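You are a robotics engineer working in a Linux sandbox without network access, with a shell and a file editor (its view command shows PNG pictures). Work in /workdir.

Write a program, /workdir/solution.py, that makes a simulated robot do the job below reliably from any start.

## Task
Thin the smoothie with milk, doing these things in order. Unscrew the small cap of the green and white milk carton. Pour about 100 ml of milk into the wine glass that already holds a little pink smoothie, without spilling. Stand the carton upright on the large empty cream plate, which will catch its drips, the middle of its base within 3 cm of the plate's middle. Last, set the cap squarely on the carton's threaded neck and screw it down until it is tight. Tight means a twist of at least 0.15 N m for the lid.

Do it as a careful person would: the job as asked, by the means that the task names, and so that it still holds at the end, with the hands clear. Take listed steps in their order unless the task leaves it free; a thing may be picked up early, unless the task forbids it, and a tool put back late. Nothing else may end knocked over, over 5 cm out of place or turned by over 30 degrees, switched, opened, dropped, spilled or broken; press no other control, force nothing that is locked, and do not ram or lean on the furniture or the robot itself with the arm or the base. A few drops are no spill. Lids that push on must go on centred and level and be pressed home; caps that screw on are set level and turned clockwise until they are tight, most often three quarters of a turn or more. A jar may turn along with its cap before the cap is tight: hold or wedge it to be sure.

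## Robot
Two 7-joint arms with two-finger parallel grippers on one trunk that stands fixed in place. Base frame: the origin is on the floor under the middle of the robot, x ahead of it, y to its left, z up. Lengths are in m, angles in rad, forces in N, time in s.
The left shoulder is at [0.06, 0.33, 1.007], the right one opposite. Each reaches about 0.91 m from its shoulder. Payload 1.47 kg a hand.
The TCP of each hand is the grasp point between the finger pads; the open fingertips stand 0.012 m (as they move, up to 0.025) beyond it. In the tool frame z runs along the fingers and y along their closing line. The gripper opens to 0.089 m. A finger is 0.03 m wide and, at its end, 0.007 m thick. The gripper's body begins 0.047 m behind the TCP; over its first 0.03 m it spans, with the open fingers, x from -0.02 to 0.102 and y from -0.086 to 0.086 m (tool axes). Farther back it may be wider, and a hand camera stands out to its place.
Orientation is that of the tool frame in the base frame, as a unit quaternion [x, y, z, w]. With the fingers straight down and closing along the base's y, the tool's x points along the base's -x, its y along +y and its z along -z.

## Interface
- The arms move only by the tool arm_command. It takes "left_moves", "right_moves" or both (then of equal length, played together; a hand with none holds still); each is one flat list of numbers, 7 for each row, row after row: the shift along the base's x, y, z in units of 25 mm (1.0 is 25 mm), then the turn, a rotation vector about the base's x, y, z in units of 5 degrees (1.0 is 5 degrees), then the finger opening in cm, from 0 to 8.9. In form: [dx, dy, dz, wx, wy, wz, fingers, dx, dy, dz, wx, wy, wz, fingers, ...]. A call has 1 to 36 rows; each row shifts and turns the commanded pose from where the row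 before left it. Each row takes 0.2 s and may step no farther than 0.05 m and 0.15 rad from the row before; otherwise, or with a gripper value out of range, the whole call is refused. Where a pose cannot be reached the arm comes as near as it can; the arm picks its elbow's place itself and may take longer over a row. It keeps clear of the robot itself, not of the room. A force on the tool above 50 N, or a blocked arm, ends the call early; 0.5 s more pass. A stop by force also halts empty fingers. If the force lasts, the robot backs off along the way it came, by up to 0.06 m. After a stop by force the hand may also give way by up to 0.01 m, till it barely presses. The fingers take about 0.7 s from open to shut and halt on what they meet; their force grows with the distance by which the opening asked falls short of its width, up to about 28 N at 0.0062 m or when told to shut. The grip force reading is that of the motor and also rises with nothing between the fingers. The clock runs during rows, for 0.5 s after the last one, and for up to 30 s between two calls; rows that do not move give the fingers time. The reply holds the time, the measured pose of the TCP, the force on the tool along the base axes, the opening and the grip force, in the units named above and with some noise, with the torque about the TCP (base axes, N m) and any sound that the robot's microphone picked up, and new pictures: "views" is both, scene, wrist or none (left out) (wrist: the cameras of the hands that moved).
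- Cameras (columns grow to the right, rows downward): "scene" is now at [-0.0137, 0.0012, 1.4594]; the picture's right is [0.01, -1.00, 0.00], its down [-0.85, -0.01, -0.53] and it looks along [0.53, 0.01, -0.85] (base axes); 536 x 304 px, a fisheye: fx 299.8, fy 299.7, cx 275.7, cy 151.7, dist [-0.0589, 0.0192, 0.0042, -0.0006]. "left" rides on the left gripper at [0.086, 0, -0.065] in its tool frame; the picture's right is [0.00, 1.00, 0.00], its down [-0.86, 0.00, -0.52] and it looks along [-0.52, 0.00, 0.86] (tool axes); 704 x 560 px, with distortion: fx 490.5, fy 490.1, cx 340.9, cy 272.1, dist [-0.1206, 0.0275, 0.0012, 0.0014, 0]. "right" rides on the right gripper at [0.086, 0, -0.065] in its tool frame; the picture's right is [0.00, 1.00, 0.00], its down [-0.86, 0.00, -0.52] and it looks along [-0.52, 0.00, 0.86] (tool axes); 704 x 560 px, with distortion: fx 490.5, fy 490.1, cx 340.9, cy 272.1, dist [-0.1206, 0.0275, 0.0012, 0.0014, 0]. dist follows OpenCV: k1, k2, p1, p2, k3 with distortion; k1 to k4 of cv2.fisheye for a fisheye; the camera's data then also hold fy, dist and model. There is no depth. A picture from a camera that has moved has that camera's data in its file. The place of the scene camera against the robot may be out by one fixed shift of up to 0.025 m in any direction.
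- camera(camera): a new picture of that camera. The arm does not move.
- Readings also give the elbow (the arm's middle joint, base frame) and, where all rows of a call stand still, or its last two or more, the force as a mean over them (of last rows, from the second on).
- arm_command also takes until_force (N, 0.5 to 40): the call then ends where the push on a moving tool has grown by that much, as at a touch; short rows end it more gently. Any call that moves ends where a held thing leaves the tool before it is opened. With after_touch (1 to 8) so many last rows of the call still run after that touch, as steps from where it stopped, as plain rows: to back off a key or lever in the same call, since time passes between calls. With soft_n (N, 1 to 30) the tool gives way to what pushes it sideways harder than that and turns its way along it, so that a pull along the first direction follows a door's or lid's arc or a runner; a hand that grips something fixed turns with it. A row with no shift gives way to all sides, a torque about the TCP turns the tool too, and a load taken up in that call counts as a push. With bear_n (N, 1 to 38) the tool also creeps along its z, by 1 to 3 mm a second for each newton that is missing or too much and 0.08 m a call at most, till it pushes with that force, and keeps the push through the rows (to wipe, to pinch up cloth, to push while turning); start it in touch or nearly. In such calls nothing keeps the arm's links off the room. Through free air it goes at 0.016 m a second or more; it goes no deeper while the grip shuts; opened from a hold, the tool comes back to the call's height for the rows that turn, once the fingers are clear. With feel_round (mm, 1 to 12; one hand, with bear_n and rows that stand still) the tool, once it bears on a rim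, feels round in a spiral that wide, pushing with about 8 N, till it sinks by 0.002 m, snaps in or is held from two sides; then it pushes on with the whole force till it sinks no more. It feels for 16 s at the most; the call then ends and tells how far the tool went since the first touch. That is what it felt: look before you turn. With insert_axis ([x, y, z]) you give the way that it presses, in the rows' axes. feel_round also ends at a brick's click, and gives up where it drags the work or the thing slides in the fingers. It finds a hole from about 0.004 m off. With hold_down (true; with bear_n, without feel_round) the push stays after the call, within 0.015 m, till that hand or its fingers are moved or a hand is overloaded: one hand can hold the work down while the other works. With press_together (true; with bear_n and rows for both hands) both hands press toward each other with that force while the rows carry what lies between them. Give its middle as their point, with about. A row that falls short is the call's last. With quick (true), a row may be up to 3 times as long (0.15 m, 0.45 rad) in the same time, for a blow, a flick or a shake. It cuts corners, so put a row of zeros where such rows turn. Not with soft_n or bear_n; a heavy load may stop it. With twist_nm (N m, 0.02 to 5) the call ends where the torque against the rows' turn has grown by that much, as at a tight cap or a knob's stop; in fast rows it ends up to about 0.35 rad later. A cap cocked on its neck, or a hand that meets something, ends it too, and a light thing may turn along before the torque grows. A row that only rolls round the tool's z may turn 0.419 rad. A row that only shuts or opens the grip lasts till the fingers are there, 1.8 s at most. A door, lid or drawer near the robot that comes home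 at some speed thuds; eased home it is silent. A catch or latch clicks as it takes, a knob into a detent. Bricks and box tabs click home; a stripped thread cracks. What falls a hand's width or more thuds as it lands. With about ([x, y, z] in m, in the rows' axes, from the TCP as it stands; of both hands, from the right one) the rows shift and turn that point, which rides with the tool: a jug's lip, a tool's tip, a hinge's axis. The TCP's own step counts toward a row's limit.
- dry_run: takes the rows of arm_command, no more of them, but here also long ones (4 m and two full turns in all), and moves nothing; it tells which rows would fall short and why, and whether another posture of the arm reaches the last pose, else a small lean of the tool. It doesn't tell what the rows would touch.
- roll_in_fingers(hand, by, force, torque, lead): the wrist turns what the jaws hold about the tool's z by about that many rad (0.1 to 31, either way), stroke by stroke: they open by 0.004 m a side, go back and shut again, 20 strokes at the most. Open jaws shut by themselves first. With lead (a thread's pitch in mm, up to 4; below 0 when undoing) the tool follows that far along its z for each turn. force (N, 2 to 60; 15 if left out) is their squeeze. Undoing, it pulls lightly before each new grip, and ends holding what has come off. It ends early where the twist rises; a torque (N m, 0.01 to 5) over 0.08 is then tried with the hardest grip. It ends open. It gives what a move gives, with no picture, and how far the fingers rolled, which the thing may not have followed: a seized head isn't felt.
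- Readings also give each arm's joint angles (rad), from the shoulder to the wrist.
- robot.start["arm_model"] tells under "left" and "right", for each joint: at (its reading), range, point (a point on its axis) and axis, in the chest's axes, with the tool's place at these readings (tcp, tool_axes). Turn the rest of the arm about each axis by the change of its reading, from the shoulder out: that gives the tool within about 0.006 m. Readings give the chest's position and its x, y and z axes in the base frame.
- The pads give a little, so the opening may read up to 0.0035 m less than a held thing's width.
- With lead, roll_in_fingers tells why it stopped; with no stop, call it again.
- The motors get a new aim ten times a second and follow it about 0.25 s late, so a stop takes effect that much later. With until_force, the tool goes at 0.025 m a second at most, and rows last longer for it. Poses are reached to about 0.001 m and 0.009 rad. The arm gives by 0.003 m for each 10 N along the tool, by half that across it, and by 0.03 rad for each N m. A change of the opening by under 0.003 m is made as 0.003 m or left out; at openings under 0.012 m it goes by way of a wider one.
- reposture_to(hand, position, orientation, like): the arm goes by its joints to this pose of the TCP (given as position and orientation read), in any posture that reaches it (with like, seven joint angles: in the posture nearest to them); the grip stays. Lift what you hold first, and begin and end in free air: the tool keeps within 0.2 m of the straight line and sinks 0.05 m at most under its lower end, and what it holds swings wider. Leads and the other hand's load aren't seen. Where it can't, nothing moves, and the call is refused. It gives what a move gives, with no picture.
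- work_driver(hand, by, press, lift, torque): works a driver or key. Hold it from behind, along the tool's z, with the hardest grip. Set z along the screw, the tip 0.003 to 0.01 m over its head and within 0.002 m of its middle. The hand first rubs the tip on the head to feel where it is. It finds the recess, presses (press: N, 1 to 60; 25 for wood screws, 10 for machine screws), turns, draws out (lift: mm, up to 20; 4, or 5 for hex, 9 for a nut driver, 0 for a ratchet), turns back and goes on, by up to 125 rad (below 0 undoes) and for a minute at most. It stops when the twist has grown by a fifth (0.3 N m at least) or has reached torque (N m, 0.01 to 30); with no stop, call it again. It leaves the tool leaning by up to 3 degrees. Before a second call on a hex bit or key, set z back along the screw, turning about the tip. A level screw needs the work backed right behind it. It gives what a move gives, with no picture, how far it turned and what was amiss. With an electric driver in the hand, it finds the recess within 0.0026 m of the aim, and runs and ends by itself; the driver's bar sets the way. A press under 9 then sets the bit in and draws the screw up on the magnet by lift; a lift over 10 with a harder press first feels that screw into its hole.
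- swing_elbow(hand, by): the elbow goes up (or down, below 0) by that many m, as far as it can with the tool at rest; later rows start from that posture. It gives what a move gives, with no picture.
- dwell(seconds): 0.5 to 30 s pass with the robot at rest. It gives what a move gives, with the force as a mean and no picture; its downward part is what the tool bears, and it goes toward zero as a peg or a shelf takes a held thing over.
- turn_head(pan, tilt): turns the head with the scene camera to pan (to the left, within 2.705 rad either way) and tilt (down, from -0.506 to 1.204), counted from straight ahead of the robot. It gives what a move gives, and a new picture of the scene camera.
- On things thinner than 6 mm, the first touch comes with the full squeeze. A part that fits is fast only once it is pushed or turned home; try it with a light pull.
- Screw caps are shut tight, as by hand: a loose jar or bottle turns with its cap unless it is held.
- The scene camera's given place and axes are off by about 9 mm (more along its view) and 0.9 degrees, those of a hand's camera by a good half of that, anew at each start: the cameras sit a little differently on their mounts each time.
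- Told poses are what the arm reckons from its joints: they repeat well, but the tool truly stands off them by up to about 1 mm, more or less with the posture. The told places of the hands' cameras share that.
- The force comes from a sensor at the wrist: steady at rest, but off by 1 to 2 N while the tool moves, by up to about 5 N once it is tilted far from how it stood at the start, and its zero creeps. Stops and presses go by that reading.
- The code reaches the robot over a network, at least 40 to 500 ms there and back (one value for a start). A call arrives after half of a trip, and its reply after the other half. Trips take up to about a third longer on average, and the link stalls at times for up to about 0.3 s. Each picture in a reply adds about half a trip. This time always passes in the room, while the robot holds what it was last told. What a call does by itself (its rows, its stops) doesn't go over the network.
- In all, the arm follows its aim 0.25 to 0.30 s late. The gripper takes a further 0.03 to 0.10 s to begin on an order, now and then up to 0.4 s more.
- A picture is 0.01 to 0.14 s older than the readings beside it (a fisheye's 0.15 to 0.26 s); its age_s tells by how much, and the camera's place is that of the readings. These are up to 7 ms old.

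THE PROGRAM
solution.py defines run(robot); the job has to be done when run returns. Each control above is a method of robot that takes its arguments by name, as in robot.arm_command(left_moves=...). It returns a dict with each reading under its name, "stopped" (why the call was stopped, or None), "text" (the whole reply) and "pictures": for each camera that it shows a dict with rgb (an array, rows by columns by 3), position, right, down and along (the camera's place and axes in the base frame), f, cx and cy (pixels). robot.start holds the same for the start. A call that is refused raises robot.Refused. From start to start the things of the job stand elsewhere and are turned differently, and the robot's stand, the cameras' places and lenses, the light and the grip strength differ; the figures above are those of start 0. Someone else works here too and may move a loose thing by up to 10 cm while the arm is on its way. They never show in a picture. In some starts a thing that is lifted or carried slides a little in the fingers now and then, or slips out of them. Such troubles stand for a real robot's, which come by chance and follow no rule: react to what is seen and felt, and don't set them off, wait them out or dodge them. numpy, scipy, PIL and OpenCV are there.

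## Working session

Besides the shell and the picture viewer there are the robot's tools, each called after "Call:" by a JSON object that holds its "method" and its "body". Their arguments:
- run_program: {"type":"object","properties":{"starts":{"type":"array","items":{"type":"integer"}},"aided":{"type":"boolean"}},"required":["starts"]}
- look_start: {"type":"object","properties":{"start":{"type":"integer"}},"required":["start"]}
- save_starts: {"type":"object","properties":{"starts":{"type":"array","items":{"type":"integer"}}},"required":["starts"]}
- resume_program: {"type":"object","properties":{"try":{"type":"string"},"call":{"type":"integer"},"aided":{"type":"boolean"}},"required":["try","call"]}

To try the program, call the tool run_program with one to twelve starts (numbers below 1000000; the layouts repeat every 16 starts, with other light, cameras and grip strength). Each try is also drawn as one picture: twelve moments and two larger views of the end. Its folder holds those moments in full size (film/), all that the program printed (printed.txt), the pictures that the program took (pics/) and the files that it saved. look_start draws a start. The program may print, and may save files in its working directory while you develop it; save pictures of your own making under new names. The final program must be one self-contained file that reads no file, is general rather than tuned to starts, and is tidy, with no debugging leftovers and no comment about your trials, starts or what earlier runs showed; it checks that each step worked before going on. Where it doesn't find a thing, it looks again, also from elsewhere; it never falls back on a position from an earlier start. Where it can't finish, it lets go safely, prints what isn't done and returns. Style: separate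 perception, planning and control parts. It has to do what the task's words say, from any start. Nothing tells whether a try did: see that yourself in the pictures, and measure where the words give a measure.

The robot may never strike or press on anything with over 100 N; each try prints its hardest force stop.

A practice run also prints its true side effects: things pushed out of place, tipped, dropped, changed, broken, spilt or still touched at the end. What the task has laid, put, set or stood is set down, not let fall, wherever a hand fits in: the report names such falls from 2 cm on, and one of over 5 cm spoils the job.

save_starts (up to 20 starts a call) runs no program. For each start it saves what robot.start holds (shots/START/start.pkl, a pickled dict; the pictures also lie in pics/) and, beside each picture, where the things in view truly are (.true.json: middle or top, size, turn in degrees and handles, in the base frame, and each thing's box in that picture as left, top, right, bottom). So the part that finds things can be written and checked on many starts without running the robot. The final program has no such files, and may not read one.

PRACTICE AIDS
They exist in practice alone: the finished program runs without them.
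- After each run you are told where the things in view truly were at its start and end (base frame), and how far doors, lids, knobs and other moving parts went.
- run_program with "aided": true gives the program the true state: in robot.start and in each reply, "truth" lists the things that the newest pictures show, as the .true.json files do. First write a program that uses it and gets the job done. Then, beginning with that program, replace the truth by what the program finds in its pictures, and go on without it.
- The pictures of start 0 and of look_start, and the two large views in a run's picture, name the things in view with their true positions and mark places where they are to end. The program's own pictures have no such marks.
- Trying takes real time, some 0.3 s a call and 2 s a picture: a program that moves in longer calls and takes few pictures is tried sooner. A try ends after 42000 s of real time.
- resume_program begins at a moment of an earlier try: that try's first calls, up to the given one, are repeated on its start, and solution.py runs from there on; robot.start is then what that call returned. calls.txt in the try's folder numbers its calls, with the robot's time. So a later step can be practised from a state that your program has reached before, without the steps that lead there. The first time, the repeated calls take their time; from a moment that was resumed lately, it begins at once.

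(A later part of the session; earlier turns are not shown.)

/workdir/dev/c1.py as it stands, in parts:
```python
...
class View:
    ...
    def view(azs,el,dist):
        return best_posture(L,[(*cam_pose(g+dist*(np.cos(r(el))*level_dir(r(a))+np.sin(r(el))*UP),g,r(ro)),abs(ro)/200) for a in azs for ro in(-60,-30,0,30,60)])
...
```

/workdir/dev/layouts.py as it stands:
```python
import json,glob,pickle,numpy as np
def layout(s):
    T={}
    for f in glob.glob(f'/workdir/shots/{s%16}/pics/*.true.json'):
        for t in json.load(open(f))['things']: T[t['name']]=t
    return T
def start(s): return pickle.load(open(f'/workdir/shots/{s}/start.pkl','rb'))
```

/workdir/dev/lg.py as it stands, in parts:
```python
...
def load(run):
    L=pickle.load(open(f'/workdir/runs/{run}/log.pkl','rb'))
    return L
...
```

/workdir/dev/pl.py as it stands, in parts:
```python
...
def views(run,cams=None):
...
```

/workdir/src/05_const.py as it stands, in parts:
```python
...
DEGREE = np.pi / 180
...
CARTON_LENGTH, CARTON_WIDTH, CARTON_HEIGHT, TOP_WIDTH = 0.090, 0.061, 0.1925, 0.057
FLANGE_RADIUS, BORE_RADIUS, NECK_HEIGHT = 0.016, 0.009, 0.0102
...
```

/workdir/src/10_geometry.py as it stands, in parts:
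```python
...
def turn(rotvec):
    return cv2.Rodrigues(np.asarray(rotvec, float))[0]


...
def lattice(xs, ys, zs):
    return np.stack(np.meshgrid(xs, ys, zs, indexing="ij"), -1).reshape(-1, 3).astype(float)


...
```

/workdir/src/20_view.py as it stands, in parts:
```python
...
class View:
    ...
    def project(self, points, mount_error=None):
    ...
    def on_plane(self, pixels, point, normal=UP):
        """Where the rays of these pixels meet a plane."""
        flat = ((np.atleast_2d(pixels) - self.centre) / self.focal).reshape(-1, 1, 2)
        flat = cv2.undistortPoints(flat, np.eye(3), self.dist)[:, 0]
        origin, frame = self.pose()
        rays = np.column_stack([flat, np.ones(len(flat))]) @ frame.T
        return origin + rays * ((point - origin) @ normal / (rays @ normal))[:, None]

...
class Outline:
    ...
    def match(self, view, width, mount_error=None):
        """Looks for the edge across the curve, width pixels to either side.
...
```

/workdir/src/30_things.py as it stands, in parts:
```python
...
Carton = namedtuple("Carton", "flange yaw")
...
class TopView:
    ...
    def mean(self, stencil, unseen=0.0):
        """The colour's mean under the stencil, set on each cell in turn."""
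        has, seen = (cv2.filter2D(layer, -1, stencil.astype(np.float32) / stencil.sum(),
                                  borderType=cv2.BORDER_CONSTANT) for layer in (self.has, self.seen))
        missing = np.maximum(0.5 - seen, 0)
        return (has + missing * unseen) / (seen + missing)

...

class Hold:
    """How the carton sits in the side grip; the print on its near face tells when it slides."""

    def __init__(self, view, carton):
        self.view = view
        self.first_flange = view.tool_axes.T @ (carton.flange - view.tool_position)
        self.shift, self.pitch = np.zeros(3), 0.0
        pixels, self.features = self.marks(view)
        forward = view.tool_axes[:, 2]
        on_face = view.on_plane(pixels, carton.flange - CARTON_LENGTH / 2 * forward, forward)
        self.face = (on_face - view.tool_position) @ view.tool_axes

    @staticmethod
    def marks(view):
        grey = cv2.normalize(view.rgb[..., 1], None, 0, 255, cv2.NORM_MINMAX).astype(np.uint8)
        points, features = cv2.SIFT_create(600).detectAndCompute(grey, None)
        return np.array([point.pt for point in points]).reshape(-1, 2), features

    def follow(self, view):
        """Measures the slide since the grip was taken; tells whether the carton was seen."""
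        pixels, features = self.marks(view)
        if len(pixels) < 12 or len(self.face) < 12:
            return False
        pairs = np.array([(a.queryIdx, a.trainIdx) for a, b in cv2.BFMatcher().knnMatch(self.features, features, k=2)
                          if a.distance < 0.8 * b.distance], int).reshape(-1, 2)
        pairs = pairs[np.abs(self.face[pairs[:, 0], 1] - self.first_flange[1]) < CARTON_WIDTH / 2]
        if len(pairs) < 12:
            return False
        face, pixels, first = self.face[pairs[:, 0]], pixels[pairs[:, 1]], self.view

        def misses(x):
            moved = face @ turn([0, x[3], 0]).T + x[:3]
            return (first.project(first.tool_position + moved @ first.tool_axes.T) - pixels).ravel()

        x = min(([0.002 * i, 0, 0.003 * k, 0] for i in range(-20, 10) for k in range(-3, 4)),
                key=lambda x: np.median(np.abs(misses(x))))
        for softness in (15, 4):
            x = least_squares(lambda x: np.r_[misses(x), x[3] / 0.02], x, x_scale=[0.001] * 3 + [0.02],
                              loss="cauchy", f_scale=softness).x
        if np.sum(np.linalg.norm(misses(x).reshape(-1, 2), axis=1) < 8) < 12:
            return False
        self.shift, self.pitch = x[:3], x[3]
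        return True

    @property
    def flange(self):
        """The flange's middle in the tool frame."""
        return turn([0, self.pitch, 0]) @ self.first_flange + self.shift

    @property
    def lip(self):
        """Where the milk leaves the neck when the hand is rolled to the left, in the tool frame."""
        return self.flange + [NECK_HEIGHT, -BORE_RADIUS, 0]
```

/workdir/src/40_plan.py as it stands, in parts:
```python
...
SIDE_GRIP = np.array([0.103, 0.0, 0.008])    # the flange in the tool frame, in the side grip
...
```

```bash
cd /workdir/dev; cat > t9.py <<'P'
from lg import *
np.set_printoptions(precision=2,suppress=True,linewidth=200)
A=[];B=[];pairs=[]
for s in (0,1,2,4,5,8,10,11,12,13):
    L=load(f'009_start{s}')
    for h in('left','right'):
        m=np.array(L[0]['reply'][h+'_position']); c=m.copy(); prev=None
        for e in L[1:]:
            r=e['reply']
            if h+'_position' not in r: continue
            m1=np.array(r[h+'_position'])
            if e['call']=='arm_command' and h+'_moves' in e['kw']:
                d=np.array(e['kw'][h+'_moves']).reshape(-1,7)[:,:3].sum(0)*0.025
                if r['stopped'] or 'feel_round' in e['kw']: c=m1.copy(); prev=None
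                else:
                    c=c+d; a=m1-m-d; A.append(a); B.append(m1-c)
                    if prev is not None: pairs.append((prev,a))
                    prev=a
            elif e['call'] in('roll_in_fingers','reposture_to') and e['kw']['hand']==h: c=m1.copy(); prev=None
            m=m1
A=np.array(A)*1e3;B=np.array(B)*1e3;P=np.array(pairs)*1e3
print('from measured',A.std(0),A.mean(0),'from commanded',B.std(0),B.mean(0))
print([np.corrcoef(P[:,0,k],P[:,1,k])[0,1] for k in range(3)])
P
python3 t9.py
```

```text
from measured [0.43 0.44 0.48] [-0.02  0.03  0.02] from commanded [0.62 0.52 0.67] [-0.07  0.08  0.04]
[np.float64(-0.3034730123803546), np.float64(-0.3600809510179525), np.float64(-0.38918719763358717)]
```

```bash
cd /workdir/dev; python3 - <<'P'
from lg import *
for s in (0,1,2,4,5,6,7,8,10,11,12,13):
    L=load(f'009_start{s}')[:146]
    E=np.array([e['reply']['right_elbow'] for e in L if 'right_elbow' in e['reply']]); El=np.array([e['reply']['left_elbow'] for e in L if 'left_elbow' in e['reply']])
    T=[e['reply']['right_position'][2] for e in L if 'move_to_spot' in e['tag']]
    print(s,'R elbow zmin',E[:,2].min(),'ymax',E[:,1].max(),'L zmin',El[:,2].min(),'top grip z',T[2],'set',T[-1], [ (k,v) for e in L for k,v in e['reply'].items() if 'sound' in k or 'heard' in k])
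L=load('009_start7')
for i in (44,47,48,51,53,63,66,67,70,72,74,77,85,86,129,131,140): print(i,L[i]['reply']['right_elbow'],L[i]['reply']['right_joint angles'])
print(L[0]['reply']['arm_model']['right']['range'])
L=load('009_start13'); print(L[111]['text'][-420:]); print([k for k in L[111]['reply']][-5:])
L=load('009_start1'); print(L[106]['text'][-420:])
P
```

```text
0 R elbow zmin 1.0958 ymax -0.1861 L zmin 1.1451 top grip z 0.9352 set 0.9355 []
1 R elbow zmin 1.0731 ymax -0.0399 L zmin 1.188 top grip z 0.9349 set 0.9354 []
2 R elbow zmin 1.1528 ymax -0.199 L zmin 1.232 top grip z 0.9347 set 0.9393 []
4 R elbow zmin 1.0469 ymax -0.0378 L zmin 1.234 top grip z 0.9356 set 0.936 []
5 R elbow zmin 1.1519 ymax -0.237 L zmin 1.1369 top grip z 0.9345 set 0.935 []
6 R elbow zmin 1.1479 ymax -0.2509 L zmin 1.239 top grip z 0.935 set 0.9349 []
7 R elbow zmin 1.1458 ymax -0.0871 L zmin 1.2101 top grip z 0.9342 set 0.9342 []
8 R elbow zmin 1.1262 ymax -0.221 L zmin 1.24 top grip z 0.9351 set 0.9352 []
10 R elbow zmin 1.1379 ymax -0.1759 L zmin 1.243 top grip z 0.935 set 0.9346 []
11 R elbow zmin 1.1111 ymax -0.1629 L zmin 1.2459 top grip z 0.935 set 0.9354 []
12 R elbow zmin 1.154 ymax -0.225 L zmin 1.2409 top grip z 0.9355 set 0.9414 []
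13 R elbow zmin 1.1532 ymax -0.2449 L zmin 1.2081 top grip z 0.9356 set 0.936 []
44 [0.2769, -0.3158, 1.2101] [-0.152, 0.73, 1.103, 2.662, -2.292, 2.032, 2.669]
47 [0.164, -0.4431, 1.2622] [-1.11, 0.63, 2.201, 2.695, -2.08, 1.724, 1.152]
48 [0.3139, -0.2679, 1.1499] [0.068, 0.967, 0.995, 1.358, -2.44, 1.421, 0.852]
51 [0.152, -0.4361, 1.2699] [-1.161, 0.576, 2.199, 2.669, -2.089, 1.653, 1.168]
53 [0.2062, -0.3319, 1.266] [-0.368, 0.442, 1.323, 2.67, -2.115, 1.667, 2.621]
63 [0.2569, -0.2991, 1.2281] [-0.072, 0.63, 1.025, 2.639, -2.231, 1.93, 2.726]
66 [-0.0698, -0.2689, 1.268] [-0.133, -0.586, 0.953, 2.62, -1.737, 0.792, 1.442]
67 [0.3058, -0.2591, 1.1578] [0.117, 0.923, 0.916, 1.346, -2.365, 1.403, 0.873]
70 [-0.071, -0.2581, 1.264] [-0.202, -0.606, 0.984, 2.604, -1.742, 0.744, 1.449]
72 [0.0331, -0.2, 1.273] [-0.99, -0.37, 1.955, 2.62, -1.838, 1.038, 2.885]
74 [0.0199, -0.1391, 1.2319] [-1.138, -0.607, 2.138, 2.564, -1.796, 0.944, 3.056]
77 [0.0971, -0.1551, 1.245] [-1.648, -0.482, 2.683, 2.546, -1.862, 1.326, 3.056]
85 [0.0819, -0.3958, 1.2959] [-1.625, 0.377, 2.63, 2.66, -1.948, 1.429, 1.281]
86 [0.2119, -0.1399, 1.1792] [-2.128, -0.805, 2.555, 1.29, -1.538, 0.791, 1.086]
129 [0.0849, -0.397, 1.2962] [-1.611, 0.377, 2.59, 2.651, -1.974, 1.415, 1.271]
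131 [0.0889, -0.237, 1.2879] [-1.562, -0.171, 2.538, 2.634, -1.913, 1.274, 2.826]
140 [0.1029, -0.0871, 1.1739] [-1.648, -0.815, 2.663, 1.621, -1.946, 0.812, 2.63]
[[-3.05433, 3.05433], [-2.02458, 2.05949], [-3.05433, 3.05433], [-0.05236, 3.15905], [-3.05433, 3.05433], [-1.65806, 3.10669], [-3.05433, 3.05433]]
 0.0588
right_grasp_force: 14.5
right_joint angles: [0.162, 0.845, 0.883, 2.295, -2.548, 1.796, 2.515]
right_elbow: [0.292, -0.2509, 1.176]
left joints allow a turn about the tool's z of: [4.712, -1.396]
the left tool went since the first touch: [-0.002, 0.0022, -0.0046]
chest position: [-0.0, -0.0002, 1.007]
chest axes: [[1.0, 0.0, 0.0001], [0.0, 1.0, 0.0001], [-0.0001, -0.0001, 1.0]]
head pan, tilt: [-0.016, 0.625]
['the left tool went since the first touch', 'chest position', 'chest axes', 'head pan, tilt', 'pics']
88
right_grasp_force: 17.8
right_joint angles: [-1.401, -1.222, 2.313, 1.344, -1.686, 0.642, 2.744]
right_elbow: [0.0501, -0.04, 1.074]
left joints allow a turn about the tool's z of: [5.585, -1.396]
the left tool went since the first touch: [-0.0002, -0.0003, -0.0042]
chest position: [-0.0001, -0.0002, 1.007]
chest axes: [[1.0, 0.0, 0.0001], [0.0, 1.0, 0.0001], [-0.0001, -0.0001, 1.0]]
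head pan, tilt: [0.026, 0.846]
```

```bash
cd /workdir/dev; python3 - <<'P'
from lg import *
for s in (1,4,11,5):
    L=load(f'009_start{s}')[:146]; print(s); last=None
    for i,e in enumerate(L):
        r=e['reply']
        if 'right_elbow' in r and i>11 and 'let_run' not in e['tag']:
            if last is None or np.abs(np.array(r['right_joint angles'])-last).max()>0.1: print('  ',i,e['tag'][-30:],r['time_s'],r['right_position'],r['right_elbow'],r['right_joint angles']); last=np.array(r['right_joint angles'])
P
```

```text
1
   12 take_carton/grip_from_side 28.4 [0.4697, -0.1098, 1.1424] [0.1049, -0.308, 1.3001] [1.234, -0.012, -0.735, 1.546, -0.007, 1.606, -2.475]
   13 take_carton/grip_from_side 34.6 [0.3663, -0.0923, 1.1173] [0.2622, -0.4308, 1.2012] [-0.646, 0.965, 2.262, 2.733, -2.011, 2.293, 2.0]
   14 take_carton/grip_from_side 36.3 [0.3665, -0.0927, 1.0526] [0.265, -0.4061, 1.2079] [-0.567, 0.902, 2.07, 2.789, -1.998, 2.29, 2.213]
   16 take_carton/grip_from_side 39.5 [0.3667, -0.0916, 0.8492] [0.309, -0.2561, 1.152] [0.108, 0.976, 1.121, 2.67, -2.094, 2.372, 2.82]
   26 take_carton/grip_from_side 64.0 [0.4632, -0.1042, 0.8474] [0.295, -0.303, 1.1881] [-0.072, 0.81, 0.986, 2.615, -2.361, 2.063, 2.697]
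   44 pour/lift_carton 121.4 [0.4633, -0.1041, 0.8729] [0.2759, -0.3159, 1.2111] [-0.15, 0.721, 1.087, 2.646, -2.311, 1.998, 2.667]
   47 pour 127.9 [0.4636, -0.1043, 1.0693] [0.1602, -0.4369, 1.2661] [-1.119, 0.6, 2.185, 2.677, -2.096, 1.688, 1.162]
   48 pour 131.7 [0.768, -0.0548, 1.0684] [0.305, -0.301, 1.1741] [-0.063, 0.874, 1.009, 1.513, -2.381, 1.466, 0.906]
   51 pour/tilt_over_glass 136.5 [0.7616, -0.0722, 0.9919] [0.3101, -0.2978, 1.166] [-0.031, 0.888, 0.867, 1.611, -2.4, 1.477, 0.641]
   76 stand_on_plate/back_to_spot 162.3 [0.7607, -0.0734, 1.0687] [0.2971, -0.3138, 1.1859] [-0.12, 0.82, 1.011, 1.595, -2.367, 1.461, 0.946]
   77 stand_on_plate/back_to_spot 165.6 [0.4698, -0.1102, 1.0688] [0.1459, -0.4332, 1.2729] [-1.192, 0.555, 2.225, 2.667, -2.075, 1.628, 1.178]
   79 nd_on_plate/back_to_spot/carry 169.6 [0.461, -0.1089, 0.8992] [0.021, -0.164, 1.2511] [-1.068, -0.503, 2.084, 2.597, -1.792, 1.089, 2.988]
   87 stand_on_plate/carry 181.5 [0.4605, -0.1094, 1.0684] [0.1619, -0.4409, 1.2642] [-1.115, 0.616, 2.189, 2.693, -2.096, 1.714, 2.211]
   88 stand_on_plate/carry 186.6 [0.4544, 0.343, 1.0679] [0.05, -0.0901, 1.1831] [-1.358, -0.822, 2.239, 1.421, -1.637, 0.511, 2.365]
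   92 stand_on_plate/set_down 196.6 [0.4538, 0.3437, 0.9236] [0.0449, -0.053, 1.1151] [-1.374, -1.079, 2.283, 1.407, -1.703, 0.593, 2.656]
   93 stand_on_plate/set_down 203.2 [0.454, 0.3433, 0.8539] [0.0511, -0.04, 1.074] [-1.405, -1.22, 2.323, 1.344, -1.689, 0.641, 2.738]
   114 finish/release_carton 279.4 [0.4287, 0.3308, 0.8588] [0.024, -0.045, 1.0859] [-1.307, -1.182, 2.292, 1.461, -1.689, 0.661, 2.772]
   115 finish/release_carton 281.9 [0.4281, 0.3311, 1.0627] [0.0239, -0.097, 1.1891] [-1.232, -0.803, 2.161, 1.531, -1.648, 0.532, 2.416]
4
   12 take_carton/grip_from_side 24.6 [0.4691, -0.1109, 1.1427] [0.1041, -0.3081, 1.301] [0.925, -0.012, -0.429, 1.546, -0.005, 1.609, -2.468]
   13 take_carton/grip_from_side 30.5 [0.3661, -0.092, 1.1173] [0.262, -0.432, 1.2001] [-0.648, 0.972, 2.265, 2.735, -2.011, 2.29, 1.993]
   14 take_carton/grip_from_side 31.9 [0.3667, -0.0925, 1.0526] [0.266, -0.4071, 1.2081] [-0.571, 0.906, 2.072, 2.791, -2.0, 2.288, 2.206]
   16 take_carton/grip_from_side 34.6 [0.3666, -0.0915, 0.8488] [0.3079, -0.2562, 1.1541] [0.105, 0.97, 1.122, 2.674, -2.093, 2.365, 2.819]
   26 take_carton/grip_from_side 55.9 [0.4638, -0.1082, 0.8483] [0.2949, -0.3057, 1.1879] [-0.084, 0.812, 0.998, 2.615, -2.346, 2.066, 2.693]
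   47 pour 113.7 [0.4632, -0.1082, 1.0693] [0.1612, -0.438, 1.2652] [-1.115, 0.606, 2.183, 2.681, -2.091, 1.705, 1.166]
   48 pour 116.3 [0.6648, -0.0992, 1.0687] [0.24, -0.346, 1.244] [-0.361, 0.569, 1.196, 2.019, -2.238, 1.532, 1.098]
   51 pour/tilt_over_glass 120.0 [0.6581, -0.1167, 0.9853] [0.263, -0.3349, 1.2249] [-0.244, 0.646, 1.019, 2.093, -2.3, 1.613, 0.901]
   88 stand_on_plate/back_to_spot 143.8 [0.658, -0.1181, 1.0691] [0.224, -0.353, 1.2539] [-0.442, 0.508, 1.229, 2.079, -2.213, 1.491, 1.126]
   89 stand_on_plate/back_to_spot 146.0 [0.4705, -0.1104, 1.0696] [0.1471, -0.4319, 1.2729] [-1.183, 0.555, 2.218, 2.663, -2.075, 1.637, 1.182]
   91 nd_on_plate/back_to_spot/carry 149.4 [0.4615, -0.1073, 0.8983] [0.022, -0.165, 1.2519] [-1.072, -0.497, 2.086, 2.595, -1.798, 1.086, 2.981]
   99 stand_on_plate/carry 158.7 [0.4622, -0.1077, 1.0687] [0.161, -0.441, 1.264] [-1.121, 0.614, 2.189, 2.688, -2.096, 1.698, 2.211]
   100 stand_on_plate/carry 163.5 [0.5192, 0.3425, 1.0682] [0.0939, -0.075, 1.1561] [-1.55, -0.922, 2.3, 1.222, -1.477, 0.503, 2.208]
   104 stand_on_plate/set_down 171.9 [0.5191, 0.3429, 0.9243] [0.092, -0.0461, 1.0889] [-1.546, -1.168, 2.302, 1.204, -1.553, 0.565, 2.499]
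   105 stand_on_plate/set_down 178.2 [0.5194, 0.3426, 0.8546] [0.0989, -0.0381, 1.0469] [-1.574, -1.312, 2.325, 1.127, -1.539, 0.611, 2.573]
   127 finish/release_carton 238.3 [0.4915, 0.331, 0.859] [0.067, -0.0378, 1.0641] [-1.459, -1.262, 2.281, 1.279, -1.557, 0.616, 2.639]
   128 finish/release_carton 240.7 [0.4912, 0.3314, 1.0626] [0.0639, -0.0801, 1.168] [-1.419, -0.885, 2.218, 1.358, -1.506, 0.511, 2.285]
11
   12 take_carton/grip_from_side 25.1 [0.4691, -0.1102, 1.1417] [0.1018, -0.3072, 1.3009] [0.412, -0.017, 0.082, 1.559, 0.0, 1.597, -2.471]
   13 take_carton/grip_from_side 30.9 [0.3666, -0.0921, 1.1173] [0.259, -0.4321, 1.2029] [-0.654, 0.958, 2.265, 2.733, -2.004, 2.283, 2.004]
   14 take_carton/grip_from_side 32.2 [0.366, -0.092, 1.0525] [0.2662, -0.4049, 1.208] [-0.562, 0.902, 2.068, 2.789, -1.998, 2.293, 2.211]
   16 take_carton/grip_from_side 34.8 [0.3668, -0.0921, 0.8491] [0.308, -0.256, 1.153] [0.106, 0.972, 1.122, 2.672, -2.093, 2.37, 2.82]
   26 take_carton/grip_from_side 55.6 [0.4586, -0.1078, 0.8502] [0.297, -0.3021, 1.185] [-0.072, 0.826, 1.011, 2.611, -2.321, 2.1, 2.702]
   46 pour 110.7 [0.459, -0.1075, 1.0691] [0.1648, -0.4359, 1.264] [-1.082, 0.609, 2.176, 2.677, -2.07, 1.737, 1.164]
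   47 pour 112.9 [0.6132, -0.0428, 1.0685] [0.223, -0.328, 1.2557] [-0.297, 0.501, 1.241, 2.098, -2.183, 1.541, 1.138]
   50 pour/tilt_over_glass 116.5 [0.6084, -0.0603, 0.991] [0.243, -0.3179, 1.2411] [-0.188, 0.564, 1.07, 2.183, -2.255, 1.595, 0.874]
   83 stand_on_plate/back_to_spot 137.7 [0.6087, -0.0599, 1.0693] [0.2039, -0.334, 1.267] [-0.38, 0.426, 1.274, 2.154, -2.157, 1.48, 1.173]
   84 stand_on_plate/back_to_spot 139.7 [0.4709, -0.1105, 1.0682] [0.149, -0.436, 1.2709] [-1.182, 0.569, 2.21, 2.669, -2.089, 1.635, 1.169]
   86 nd_on_plate/back_to_spot/carry 142.9 [0.4601, -0.1084, 0.8992] [0.24, -0.3128, 1.2441] [-0.175, 0.56, 1.15, 2.669, -2.196, 1.892, 2.683]
   94 stand_on_plate/carry 151.8 [0.4608, -0.1095, 1.0689] [0.1691, -0.4451, 1.259] [-1.091, 0.642, 2.168, 2.695, -2.11, 1.735, 2.196]
   95 stand_on_plate/carry 155.8 [0.4803, 0.2539, 1.068] [0.2488, -0.2229, 1.2109] [0.298, 0.724, 1.103, 1.801, -2.412, 1.368, 2.063]
   99 stand_on_plate/set_down 164.2 [0.4797, 0.2541, 0.9243] [0.2751, -0.1832, 1.1509] [0.438, 0.951, 0.913, 1.815, -2.592, 1.511, 2.246]
   100 stand_on_plate/set_down 170.1 [0.4803, 0.2541, 0.8561] [0.284, -0.1629, 1.1111] [0.501, 1.091, 0.831, 1.759, -2.677, 1.562, 2.313]
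   122 finish/release_carton 246.1 [0.452, 0.2446, 1.0629] [0.2391, -0.227, 1.2219] [0.288, 0.675, 1.133, 1.89, -2.365, 1.414, 2.096]
5
   12 take_carton/grip_from_side 26.9 [0.4697, -0.1197, 1.1421] [0.0941, -0.3031, 1.3011] [-0.337, -0.049, 0.778, 1.58, 0.044, 1.592, 0.634]
   13 take_carton/grip_from_side 29.9 [0.3668, -0.1002, 1.1179] [0.2609, -0.435, 1.2001] [-0.66, 0.972, 2.276, 2.738, -1.993, 2.306, 1.998]
   14 take_carton/grip_from_side 31.4 [0.3664, -0.0998, 1.0523] [0.265, -0.409, 1.2079] [-0.579, 0.904, 2.082, 2.794, -1.977, 2.302, 2.217]
   16 take_carton/grip_from_side 33.9 [0.3674, -0.1004, 0.8488] [0.3099, -0.26, 1.1519] [0.091, 0.976, 1.126, 2.681, -2.077, 2.379, 2.831]
   26 take_carton/grip_from_side 54.7 [0.4538, -0.113, 0.8498] [0.2939, -0.307, 1.1889] [-0.093, 0.812, 1.023, 2.641, -2.32, 2.089, 2.707]
   45 pour 109.8 [0.4535, -0.1133, 1.0687] [0.1658, -0.446, 1.2601] [-1.105, 0.644, 2.204, 2.707, -2.073, 1.751, 1.154]
   46 pour 113.6 [0.7158, -0.1653, 1.07] [0.2629, -0.367, 1.222] [-0.421, 0.682, 1.176, 1.902, -2.3, 1.562, 1.026]
   49 pour/tilt_over_glass 118.0 [0.7078, -0.1814, 0.9887] [0.2771, -0.3601, 1.2091] [-0.34, 0.721, 1.005, 1.988, -2.358, 1.592, 0.799]
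   96 stand_on_plate/back_to_spot 153.5 [0.7075, -0.1823, 1.0685] [0.2491, -0.3762, 1.232] [-0.492, 0.632, 1.197, 1.97, -2.292, 1.525, 1.059]
   97 stand_on_plate/back_to_spot 156.1 [0.4702, -0.1203, 1.0691] [0.15, -0.4421, 1.2679] [-1.187, 0.592, 2.215, 2.683, -2.082, 1.667, 1.166]
   99 nd_on_plate/back_to_spot/carry 159.3 [0.4624, -0.1187, 0.8995] [0.2401, -0.317, 1.2437] [-0.194, 0.562, 1.152, 2.677, -2.194, 1.906, 2.695]
   108 stand_on_plate/carry 169.2 [0.4922, 0.0538, 0.8989] [0.2739, -0.2691, 1.2049] [0.079, 0.735, 0.993, 2.344, -2.482, 1.73, 2.482]
   112 stand_on_plate/set_down 174.8 [0.4924, 0.0533, 0.8551] [0.294, -0.253, 1.174] [0.152, 0.857, 0.897, 2.309, -2.553, 1.801, 2.517]
   136 finish/release_carton 254.4 [0.4608, 0.0525, 1.0626] [0.175, -0.337, 1.2819] [-0.527, 0.382, 1.712, 2.393, -2.162, 1.459, 2.276]
```

```bash
cd /workdir; python3 - <<'P'
p='src/30_things.py'; s=open(p).read()
a=s.index('class Hold:'); 
s=s[:a]+'''class Hold:
    """How the carton sits in the side grip; the print on its near face tells when it slides."""

    LONG_SLIDE = 0.05       # reckoned with when the print has slid out of sight

    def __init__(self, view, carton):
        self.view = view
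        self.first_flange = view.tool_axes.T @ (carton.flange - view.tool_position)
        self.shift, self.pitch, self.lost = np.zeros(3), 0.0, False
        pixels, features = self.marks(view)
        forward = view.tool_axes[:, 2]
        face = view.on_plane(pixels, carton.flange - CARTON_LENGTH / 2 * forward, forward)
        face = (face - view.tool_position) @ view.tool_axes
        on_carton = np.abs(face[:, 1] - self.first_flange[1]) < CARTON_WIDTH / 2 - 0.002
        self.face, self.features = face[on_carton], features[on_carton]

    @staticmethod
    def marks(view):
        grey = cv2.normalize(view.rgb[..., 1], None, 0, 255, cv2.NORM_MINMAX).astype(np.uint8)
        points, features = cv2.SIFT_create(800, contrastThreshold=0.02).detectAndCompute(grey, None)
        if features is None:
            return np.zeros((0, 2)), np.zeros((0, 128), np.float32)
        return np.array([point.pt for point in points]), features

    def slide_in(self, view):
        """The shift and the pitch since the grip was taken, or None if the print is not seen."""
        pixels, features = self.marks(view)
        if min(len(pixels), len(self.face)) < 12:
            return None
        matches = cv2.BFMatcher(crossCheck=True).match(self.features, features)
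        face, pixels = self.face[[m.queryIdx for m in matches]], pixels[[m.trainIdx for m in matches]]

        def misses(x):
            moved = face @ turn([0, x[3], 0]).T + x[:3]
            return self.view.project(self.view.tool_position + moved @ self.view.tool_axes.T) - pixels

        starts = lattice(0.001 * np.arange(-30, 9), [0], 0.002 * np.arange(-6, 13))
        x = max((np.r_[start, 0] for start in starts), key=lambda x: np.sum(1 / (1 + misses(x) ** 2 @ [0.005, 0.005])))
        for softness in (15, 4):
            x = least_squares(lambda x: np.r_[misses(x).ravel(), x[3] / 0.02], x, x_scale=[0.001] * 3 + [0.02],
                              bounds=([-0.04, -0.01, -0.02, -0.3], [0.02, 0.01, 0.03, 0.3]),
                              loss="cauchy", f_scale=softness).x
        agreeing = pixels[np.linalg.norm(misses(x), axis=1) < 6]
        self.count = len(np.unique(agreeing // 8, axis=0)), len(matches)
        return x if len(np.unique(agreeing // 8, axis=0)) >= 12 else None

    def follow(self, view):
        slide = self.slide_in(view)
        if slide is not None:
            self.shift, self.pitch = slide[:3], slide[3]
        elif not self.lost:
            self.shift = self.shift - [self.LONG_SLIDE, 0, 0]
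        self.lost = slide is None

    @property
    def flange(self):
        """The flange's middle in the tool frame."""
        return turn([0, self.pitch, 0]) @ self.first_flange + self.shift

    @property
    def lip(self):
        """Where the milk leaves the neck when the hand is rolled to the left, in the tool frame."""
        return self.flange + [NECK_HEIGHT, -BORE_RADIUS, 0]

    @property
    def sound(self):
        """Whether the carton still sits about as it was gripped."""
        return not self.lost and np.linalg.norm(self.flange - SIDE_GRIP) < 0.016 and abs(self.pitch) < 7 * DEGREE
'''
open(p,'w').write(s)
P
cd dev; cat > t10.py <<'P'
from pl import *
import time,sys
for run in sys.argv[1:]:
    V=[v for v in views(run) if v.cam=='right']
    k=max(i for i,v in enumerate(V) if v.tag.endswith('grip_from_side'))
    v=V[k]; H=Hold(v,Carton(v.tool_position+v.tool_axes@np.array([0.103,0,0.008]),0))
    out=[]
    for w in V[k+1:]:
        t=time.time(); H.count=None; x=H.slide_in(w); t=time.time()-t
        out.append(f"{H.count}"+('None' if x is None else '' if abs(x[0])<0.001 and abs(x[3])<0.01 else ' [%.1f %.1f p%.3f]'%(x[0]*1e3,x[2]*1e3,x[3])))
    print(run,len(H.face),'%.2fs'%t,' '.join(out))
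P
python3 t10.py 008_start3 008_start9 $(cd ../runs; ls -d 009*)
```

```text
008_start3 621 0.14s (286, 405) (262, 378) (269, 399) (267, 377) (291, 425) (249, 369) (247, 356) (258, 351) [-3.2 -1.8 p-0.008]
008_start9 663 0.13s (321, 476) (298, 442) (273, 408) (302, 425) (331, 475) (290, 431) (292, 423) (266, 388) [-1.3 -1.9 p0.008]
009_start0 795 0.20s (433, 605) (428, 576) (408, 558) (326, 466) [-5.2 -1.2 p0.025] (160, 296) [-10.6 -2.2 p0.060] (160, 301) [-10.6 -2.2 p0.061] (359, 526) [2.8 8.8 p0.016] (355, 517) [2.8 8.9 p0.017] (368, 517) [2.8 8.9 p0.017] (348, 502) [2.8 8.9 p0.017] (354, 504) [2.8 8.9 p0.017] (369, 508) [-1.1 -3.9 p-0.001]
009_start1 678 0.15s (348, 484) (352, 473) (321, 452) (342, 481) (338, 483) (347, 480) (350, 481) (259, 370) [-5.9 -1.1 p-0.014]
009_start10 796 0.17s (466, 638) (427, 571) (404, 555) (437, 586) (461, 629) (435, 596) (428, 590) (408, 559) [-2.7 0.3 p-0.000]
009_start11 615 0.12s (289, 426) (273, 396) (259, 361) (255, 367) (283, 411) (263, 371) (268, 368) (234, 347) [-2.7 -0.6 p0.003]
009_start12 652 0.16s (322, 464) (284, 429) (265, 381) (297, 446) (163, 284) [-6.6 -1.0 p0.055] (67, 189) [-8.8 -0.9 p0.091] (62, 166) [-9.0 -1.2 p0.086] (310, 451) (292, 440) (295, 448) (279, 424) (259, 398) [-1.0 0.2 p-0.011] (247, 378) [-2.6 1.0 p-0.006]
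009_start13 797 0.16s (472, 653) (401, 553) (419, 570) (407, 578) (454, 625) (411, 570) (430, 583) (410, 568) [-1.9 0.5 p0.001]
009_start2 792 0.22s (480, 635) (444, 583) (406, 528) (344, 471) [-5.5 -0.8 p0.031] (355, 487) [-5.5 -0.8 p0.031] (353, 481) [-5.5 -0.8 p0.030] (344, 485) [-5.5 -0.8 p0.030] (413, 529) [-3.1 -1.4 p-0.003]
009_start4 799 0.20s (428, 607) (390, 551) (408, 567) (401, 578) (403, 588) (377, 540) (380, 550) (368, 545) [-2.6 -0.0 p0.002]
009_start5 792 0.16s (460, 592) (413, 544) (402, 528) (442, 558) (449, 590) (423, 554) (431, 560) (377, 513) [-2.9 0.9 p-0.005]
009_start6 793 0.20s (445, 587) (0, 177)None (0, 207)None (0, 176)None
009_start7 728 0.21s (340, 488) (35, 194) [-7.6 -1.9 p0.108] (4, 122)None (7, 111)None (318, 498) [-0.1 0.8 p-0.011] (313, 495) [-0.6 -0.2 p-0.023] (146, 281) [-5.4 0.6 p0.094] (130, 273) [-5.6 0.4 p0.091] (126, 267) [-5.5 0.6 p0.094] (295, 445) [-1.1 0.5 p-0.014] (305, 458) [-1.0 0.6 p-0.013] (150, 302) [-8.4 0.3 p0.064] (108, 233) [-8.1 0.8 p0.072] (144, 285) [-8.3 0.4 p0.066] (140, 289) [-8.4 0.3 p0.065] (17, 124) [-10.1 1.4 p0.150] (0, 87)None
009_start8 798 0.21s (443, 588) (421, 562) (372, 524) (412, 551) (435, 573) (404, 546) (411, 553) (402, 557) [-1.6 0.3 p0.001]
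```

```bash
cd /workdir && ls -la . src dev && cat build.sh && cat dev/spy.py && cat src/00_head.py src/05_const.py src/10_geometry.py
```

```text
.:
total 108
drwxr-xr-x  9 agent agent  4096 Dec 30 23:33 .
drwxr-xr-x 22 root  root   4096 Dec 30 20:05 ..
-rwxr-xr-x  1 agent agent   476 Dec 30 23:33 build.sh
drwxr-xr-x  2 agent agent  4096 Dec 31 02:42 dev
drwxr-xr-x  2 agent agent  4096 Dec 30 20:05 pics
drwxr-xr-x 21 agent agent  4096 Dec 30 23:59 runs
drwxr-xr-x 34 agent agent  4096 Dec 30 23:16 shots
-rw-r--r--  1 agent agent 66776 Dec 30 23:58 solution.py
drwxr-xr-x  2 agent agent  4096 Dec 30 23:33 src
drwxr-xr-x  3 agent agent  4096 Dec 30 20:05 start0
drwxr-xr-x  2 agent agent  4096 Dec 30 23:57 v

dev:
total 124
drwxr-xr-x 2 agent agent 4096 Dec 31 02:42 .
drwxr-xr-x 9 agent agent 4096 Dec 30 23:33 ..
-rw-r--r-- 1 agent agent 7177 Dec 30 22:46 c1.py
-rw-r--r-- 1 agent agent  542 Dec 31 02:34 calls.py
-rw-r--r-- 1 agent agent 1552 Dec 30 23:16 col.py
-rw-r--r-- 1 agent agent 1605 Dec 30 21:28 e1.py
-rw-r--r-- 1 agent agent  849 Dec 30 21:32 e2.py
-rw-r--r-- 1 agent agent 1788 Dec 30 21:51 e3.py
-rw-r--r-- 1 agent agent 1222 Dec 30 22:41 e4.py
-rw-r--r-- 1 agent agent 2038 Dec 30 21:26 kin.py
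-rw-r--r-- 1 agent agent  279 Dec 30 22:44 layouts.py
-rw-r--r-- 1 agent agent 1226 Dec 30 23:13 lg.py
-rw-r--r-- 1 agent agent 5461 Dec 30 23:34 mock.py
-rw-r--r-- 1 agent agent  426 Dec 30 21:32 mont.py
-rw-r--r-- 1 agent agent 1888 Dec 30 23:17 pl.py
-rw-r--r-- 1 agent agent  993 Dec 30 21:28 post.py
-rw-r--r-- 1 agent agent 1107 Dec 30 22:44 post2.py
-rw-r--r-- 1 agent agent 1516 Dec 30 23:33 spy.py
-rw-r--r-- 1 agent agent  960 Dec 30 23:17 t1.py
-rw-r--r-- 1 agent agent  571 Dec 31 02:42 t10.py
-rw-r--r-- 1 agent agent 1552 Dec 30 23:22 t2.py
-rw-r--r-- 1 agent agent  950 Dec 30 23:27 t3.py
-rw-r--r-- 1 agent agent  979 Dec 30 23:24 t4.py
-rw-r--r-- 1 agent agent  632 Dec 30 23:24 t5.py
-rw-r--r-- 1 agent agent  575 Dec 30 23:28 t6.py
-rw-r--r-- 1 agent agent 1387 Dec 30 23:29 t7.py
-rw-r--r-- 1 agent agent 1126 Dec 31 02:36 t8.py
-rw-r--r-- 1 agent agent 1138 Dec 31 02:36 t9.py
-rw-r--r-- 1 agent agent 2844 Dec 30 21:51 xlib.py

src:
total 88
drwxr-xr-x 2 agent agent  4096 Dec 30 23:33 .
drwxr-xr-x 9 agent agent  4096 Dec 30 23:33 ..
-rw-r--r-- 1 agent agent   507 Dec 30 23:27 00_head.py
-rw-r--r-- 1 agent agent  1287 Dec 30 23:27 05_const.py
-rw-r--r-- 1 agent agent  3877 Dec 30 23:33 10_geometry.py
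-rw-r--r-- 1 agent agent 10237 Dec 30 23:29 20_view.py
-rw-r--r-- 1 agent agent 12802 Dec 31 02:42 30_things.py
-rw-r--r-- 1 agent agent  8000 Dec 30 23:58 40_plan.py
-rw-r--r-- 1 agent agent  6575 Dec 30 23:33 50_control.py
-rw-r--r-- 1 agent agent 22756 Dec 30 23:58 60_job.py
#!/bin/bash
# usage: build.sh [final] [extra dev files]
cd /workdir
python3 - "$@" <<'P'
import glob,sys
parts=[open(f).read().strip('\n') for f in sorted(glob.glob('src/*.py'))]
s=parts[0]+'\n\n'+'\n\n\n'.join(parts[1:])+'\n'
if sys.argv[1:2]==['final']: s=''.join(l for l in s.splitlines(True) if "print('DEV" not in l)
else: s+=open('dev/spy.py').read()+''.join('\n'+open(f).read() for f in sys.argv[1:])
open('solution.py','w').write(s); compile(s,'solution.py','exec')
P


import pickle as _pk, time as _time, sys as _sys, traceback as _tb
np.set_printoptions(precision=4,suppress=True,linewidth=200)
class Spy:
    """dev only: records replies"""
    def __init__(s,robot):
        s._r=robot; s.start=robot.start; s.Refused=robot.Refused; s.log=[]; s.t=_time.time(); s.t0=s.t; s.lines=[]; s._note('start',{},robot.start,0,0)
    def _note(s,name,kw,r,think,wall):
        f=_sys._getframe(); names=[]
        while f:
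            if type(f.f_locals.get('self')).__name__=='Job' and not f.f_code.co_name.startswith('<'): names.append(f.f_code.co_name)
            f=f.f_back
        tag='/'.join(names[::-1])
        e={k:v for k,v in r.items() if k not in('text','pictures')}
        e['pics']={c:{k:(v if k!='rgb' else cv2.imencode('.png',v)[1]) for k,v in p.items()} for c,p in (r.get('pictures') or {}).items()}
        s.log.append(dict(call=name,kw=kw,tag=tag,reply=e,text=r.get('text','') if name!='camera' else '',think=think,wall=wall))
    def __getattr__(s,name):
        def f(**kw):
            t=_time.time()
            try: r=getattr(s._r,name)(**kw)
            except s.Refused as e:
                print('REFUSED',name,e,{k:v for k,v in kw.items() if 'moves' not in k}); raise
            t1=_time.time(); s._note(name,kw,r,t-s.t,t1-t); s.t=_time.time(); return r
        return f
    def save(s): _pk.dump(s.log,open('log.pkl','wb')); print('DEV wall %.0f'%(_time.time()-s.t0))
_run=run
def run(robot):
    spy=Spy(robot)
    try: _run(spy)
    finally: spy.save()
"""Thins a smoothie with milk, with two arms.

The right hand stands the carton where both hands can work on it and holds it from the side.
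The left hand unscrews the cap and keeps it, and its camera watches the level in the glass
while the right hand pours. The carton goes onto the plate, and the cap is screwed back on.
"""

from collections import namedtuple

import cv2
import numpy as np
from scipy import ndimage
from scipy.optimize import least_squares
from scipy.spatial.transform import Rotation

# Sizes are in metres, angles in radians, forces in newtons, volumes in millilitres.
DEGREE = np.pi / 180
WANTED = 100.0

# The robot.
ROW_TIME = 0.2
OPEN = 0.089
CAMERA_PLACE = np.array([0.086, 0.0, -0.065])       # in the tool frame
CAMERA_SLANT = 31.2 * DEGREE                        # between its view and the fingers
MOUNT_SPREAD = np.array([0.004] * 3 + [0.008] * 3)  # how far it may sit off its told place

# The table: its colour, and its height as a first guess; the true one is felt later.
WOOD = np.array([168.0, 127.0, 67.0])
TABLE_GUESS = 0.76

# The carton. Its place is the middle of the white flange round its neck.
CARTON_LENGTH, CARTON_WIDTH, CARTON_HEIGHT, TOP_WIDTH = 0.090, 0.061, 0.1925, 0.057
FLANGE_RADIUS, BORE_RADIUS, NECK_HEIGHT = 0.016, 0.009, 0.0102
CAP_RADIUS, CAP_HEIGHT, CAP_CLEARANCE, THREAD_PITCH = 0.0135, 0.011, 0.003, 0.003
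EMPTY_WEIGHT, MILK_WEIGHT = 0.35, 0.0101            # of the carton, and of a millilitre

# The plate and the wine glass; heights count from the table.
PLATE_RADIUS, PLATE_RIM, PLATE_FLOOR = 0.100, 0.020, 0.009
GLASS_RIM, POOL_GUESS = 0.199, 0.115
BOWL_HEIGHTS = [0.095, 0.102, 0.109, 0.116, 0.122, 0.129, 0.137, 0.146, 0.160, 0.199]
BOWL_RADII = [0.012, 0.022, 0.0285, 0.0325, 0.0348, 0.0367, 0.0379, 0.0382, 0.0375, 0.031]
# ---------------------------------------------------------------------------
# Geometry
# ---------------------------------------------------------------------------

UP = np.array([0.0, 0.0, 1.0])


def unit(v):
    return np.asarray(v, float) / np.linalg.norm(v)


def wrap(angle, period=2 * np.pi):
    return (angle + period / 2) % period - period / 2


def turn(rotvec):
    return cv2.Rodrigues(np.asarray(rotvec, float))[0]


def rotvec_of(R):
    return Rotation.from_matrix(R).as_rotvec()


def level_dir(heading):
    return np.array([np.cos(heading), np.sin(heading), 0.0])


def heading_of(v):
    return np.arctan2(v[1], v[0])


def at_height(p, z):
    return np.array([p[0], p[1], z], float)


def level_distance(a, b):
    return float(np.hypot(a[0] - b[0], a[1] - b[1]))


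def tool_down(heading):
    """Fingers straight down, the camera's side of the hand toward the heading."""
    x = level_dir(heading)
    return np.column_stack([x, np.cross(-UP, x), -UP])


def tool_level(heading, tilt=0.0):
    """Fingers level along the heading, camera on top, then rolled to the left by tilt."""
    z = level_dir(heading)
    return turn(-tilt * z) @ np.column_stack([UP, np.cross(z, UP), z])


def ring(radius, n=48):
    a = np.arange(n) * 2 * np.pi / n
    return radius * np.column_stack([np.cos(a), np.sin(a), np.zeros(n)])


def lattice(xs, ys, zs):
    return np.stack(np.meshgrid(xs, ys, zs, indexing="ij"), -1).reshape(-1, 3).astype(float)


class Kinematics:
    """One arm's chain of joints, from the model that the robot gives."""

    def __init__(self, model, chest, chest_axes):
        A = np.array(chest_axes).T
        self.rest = np.array(model["at"])
        self.low, self.high = np.array(model["range"]).T
        self.points = np.array(model["point"]) @ A.T + chest
        self.axes = np.array([unit(A @ a) for a in model["axis"]])
        self.tcp = A @ model["tcp"] + chest
        self.tool = Rotation.from_matrix(A @ np.array(model["tool_axes"]).T).as_matrix()
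        self.shoulder = self.points[0]

    def azimuth(self, p):
        return heading_of(p - self.shoulder)

    def forward(self, q):
        """TCP, tool axes, and a point and the axis of each joint."""
        R, t = np.eye(3), np.zeros(3)
        points, axes = np.empty((7, 3)), np.empty((7, 3))
        for i in range(7):
            points[i], axes[i] = R @ self.points[i] + t, R @ self.axes[i]
            R = R @ turn(self.axes[i] * (q[i] - self.rest[i]))
            t = points[i] - R @ self.points[i]
        return R @ self.tcp + t, R @ self.tool, points, axes

    def margin(self, q):
        """How far the nearest joint is from an end of its range."""
        return float(min((q - self.low).min(), (self.high - q).min()))

    def solve(self, p, R, seed, steps=60):
        """Joint angles for a pose, near the seed and away from the joints' ends; or None."""
        q = np.clip(seed, self.low, self.high)
        for i in range(steps):
            tcp, tool, points, axes = self.forward(q)
            error = np.r_[p - tcp, 0.25 * rotvec_of(R @ tool.T)]
            J = np.vstack([np.cross(axes, tcp - points).T, 0.25 * axes.T])
            inverse = J.T @ np.linalg.inv(J @ J.T + 1e-4 * np.eye(6))
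            step = inverse @ error
            if i < steps - 12:
                away = np.maximum(self.low + 0.6 - q, 0) - np.maximum(q - self.high + 0.6, 0)
                wish = 0.5 * away + 0.05 * (seed - q)
                step += wish - inverse @ (J @ wish)
            size = np.abs(step).max()
            if size < 1e-3:
                break
            q = np.clip(q + step * min(1.0, 0.3 / size), self.low, self.high)
        return q if np.linalg.norm(error) < 1.5e-3 else None


def finger_reach(gap):
    """How far the fingertips stand beyond the TCP at this opening."""
    return np.sqrt(0.055 ** 2 - (gap / 2 - 0.009) ** 2) - 0.030
```

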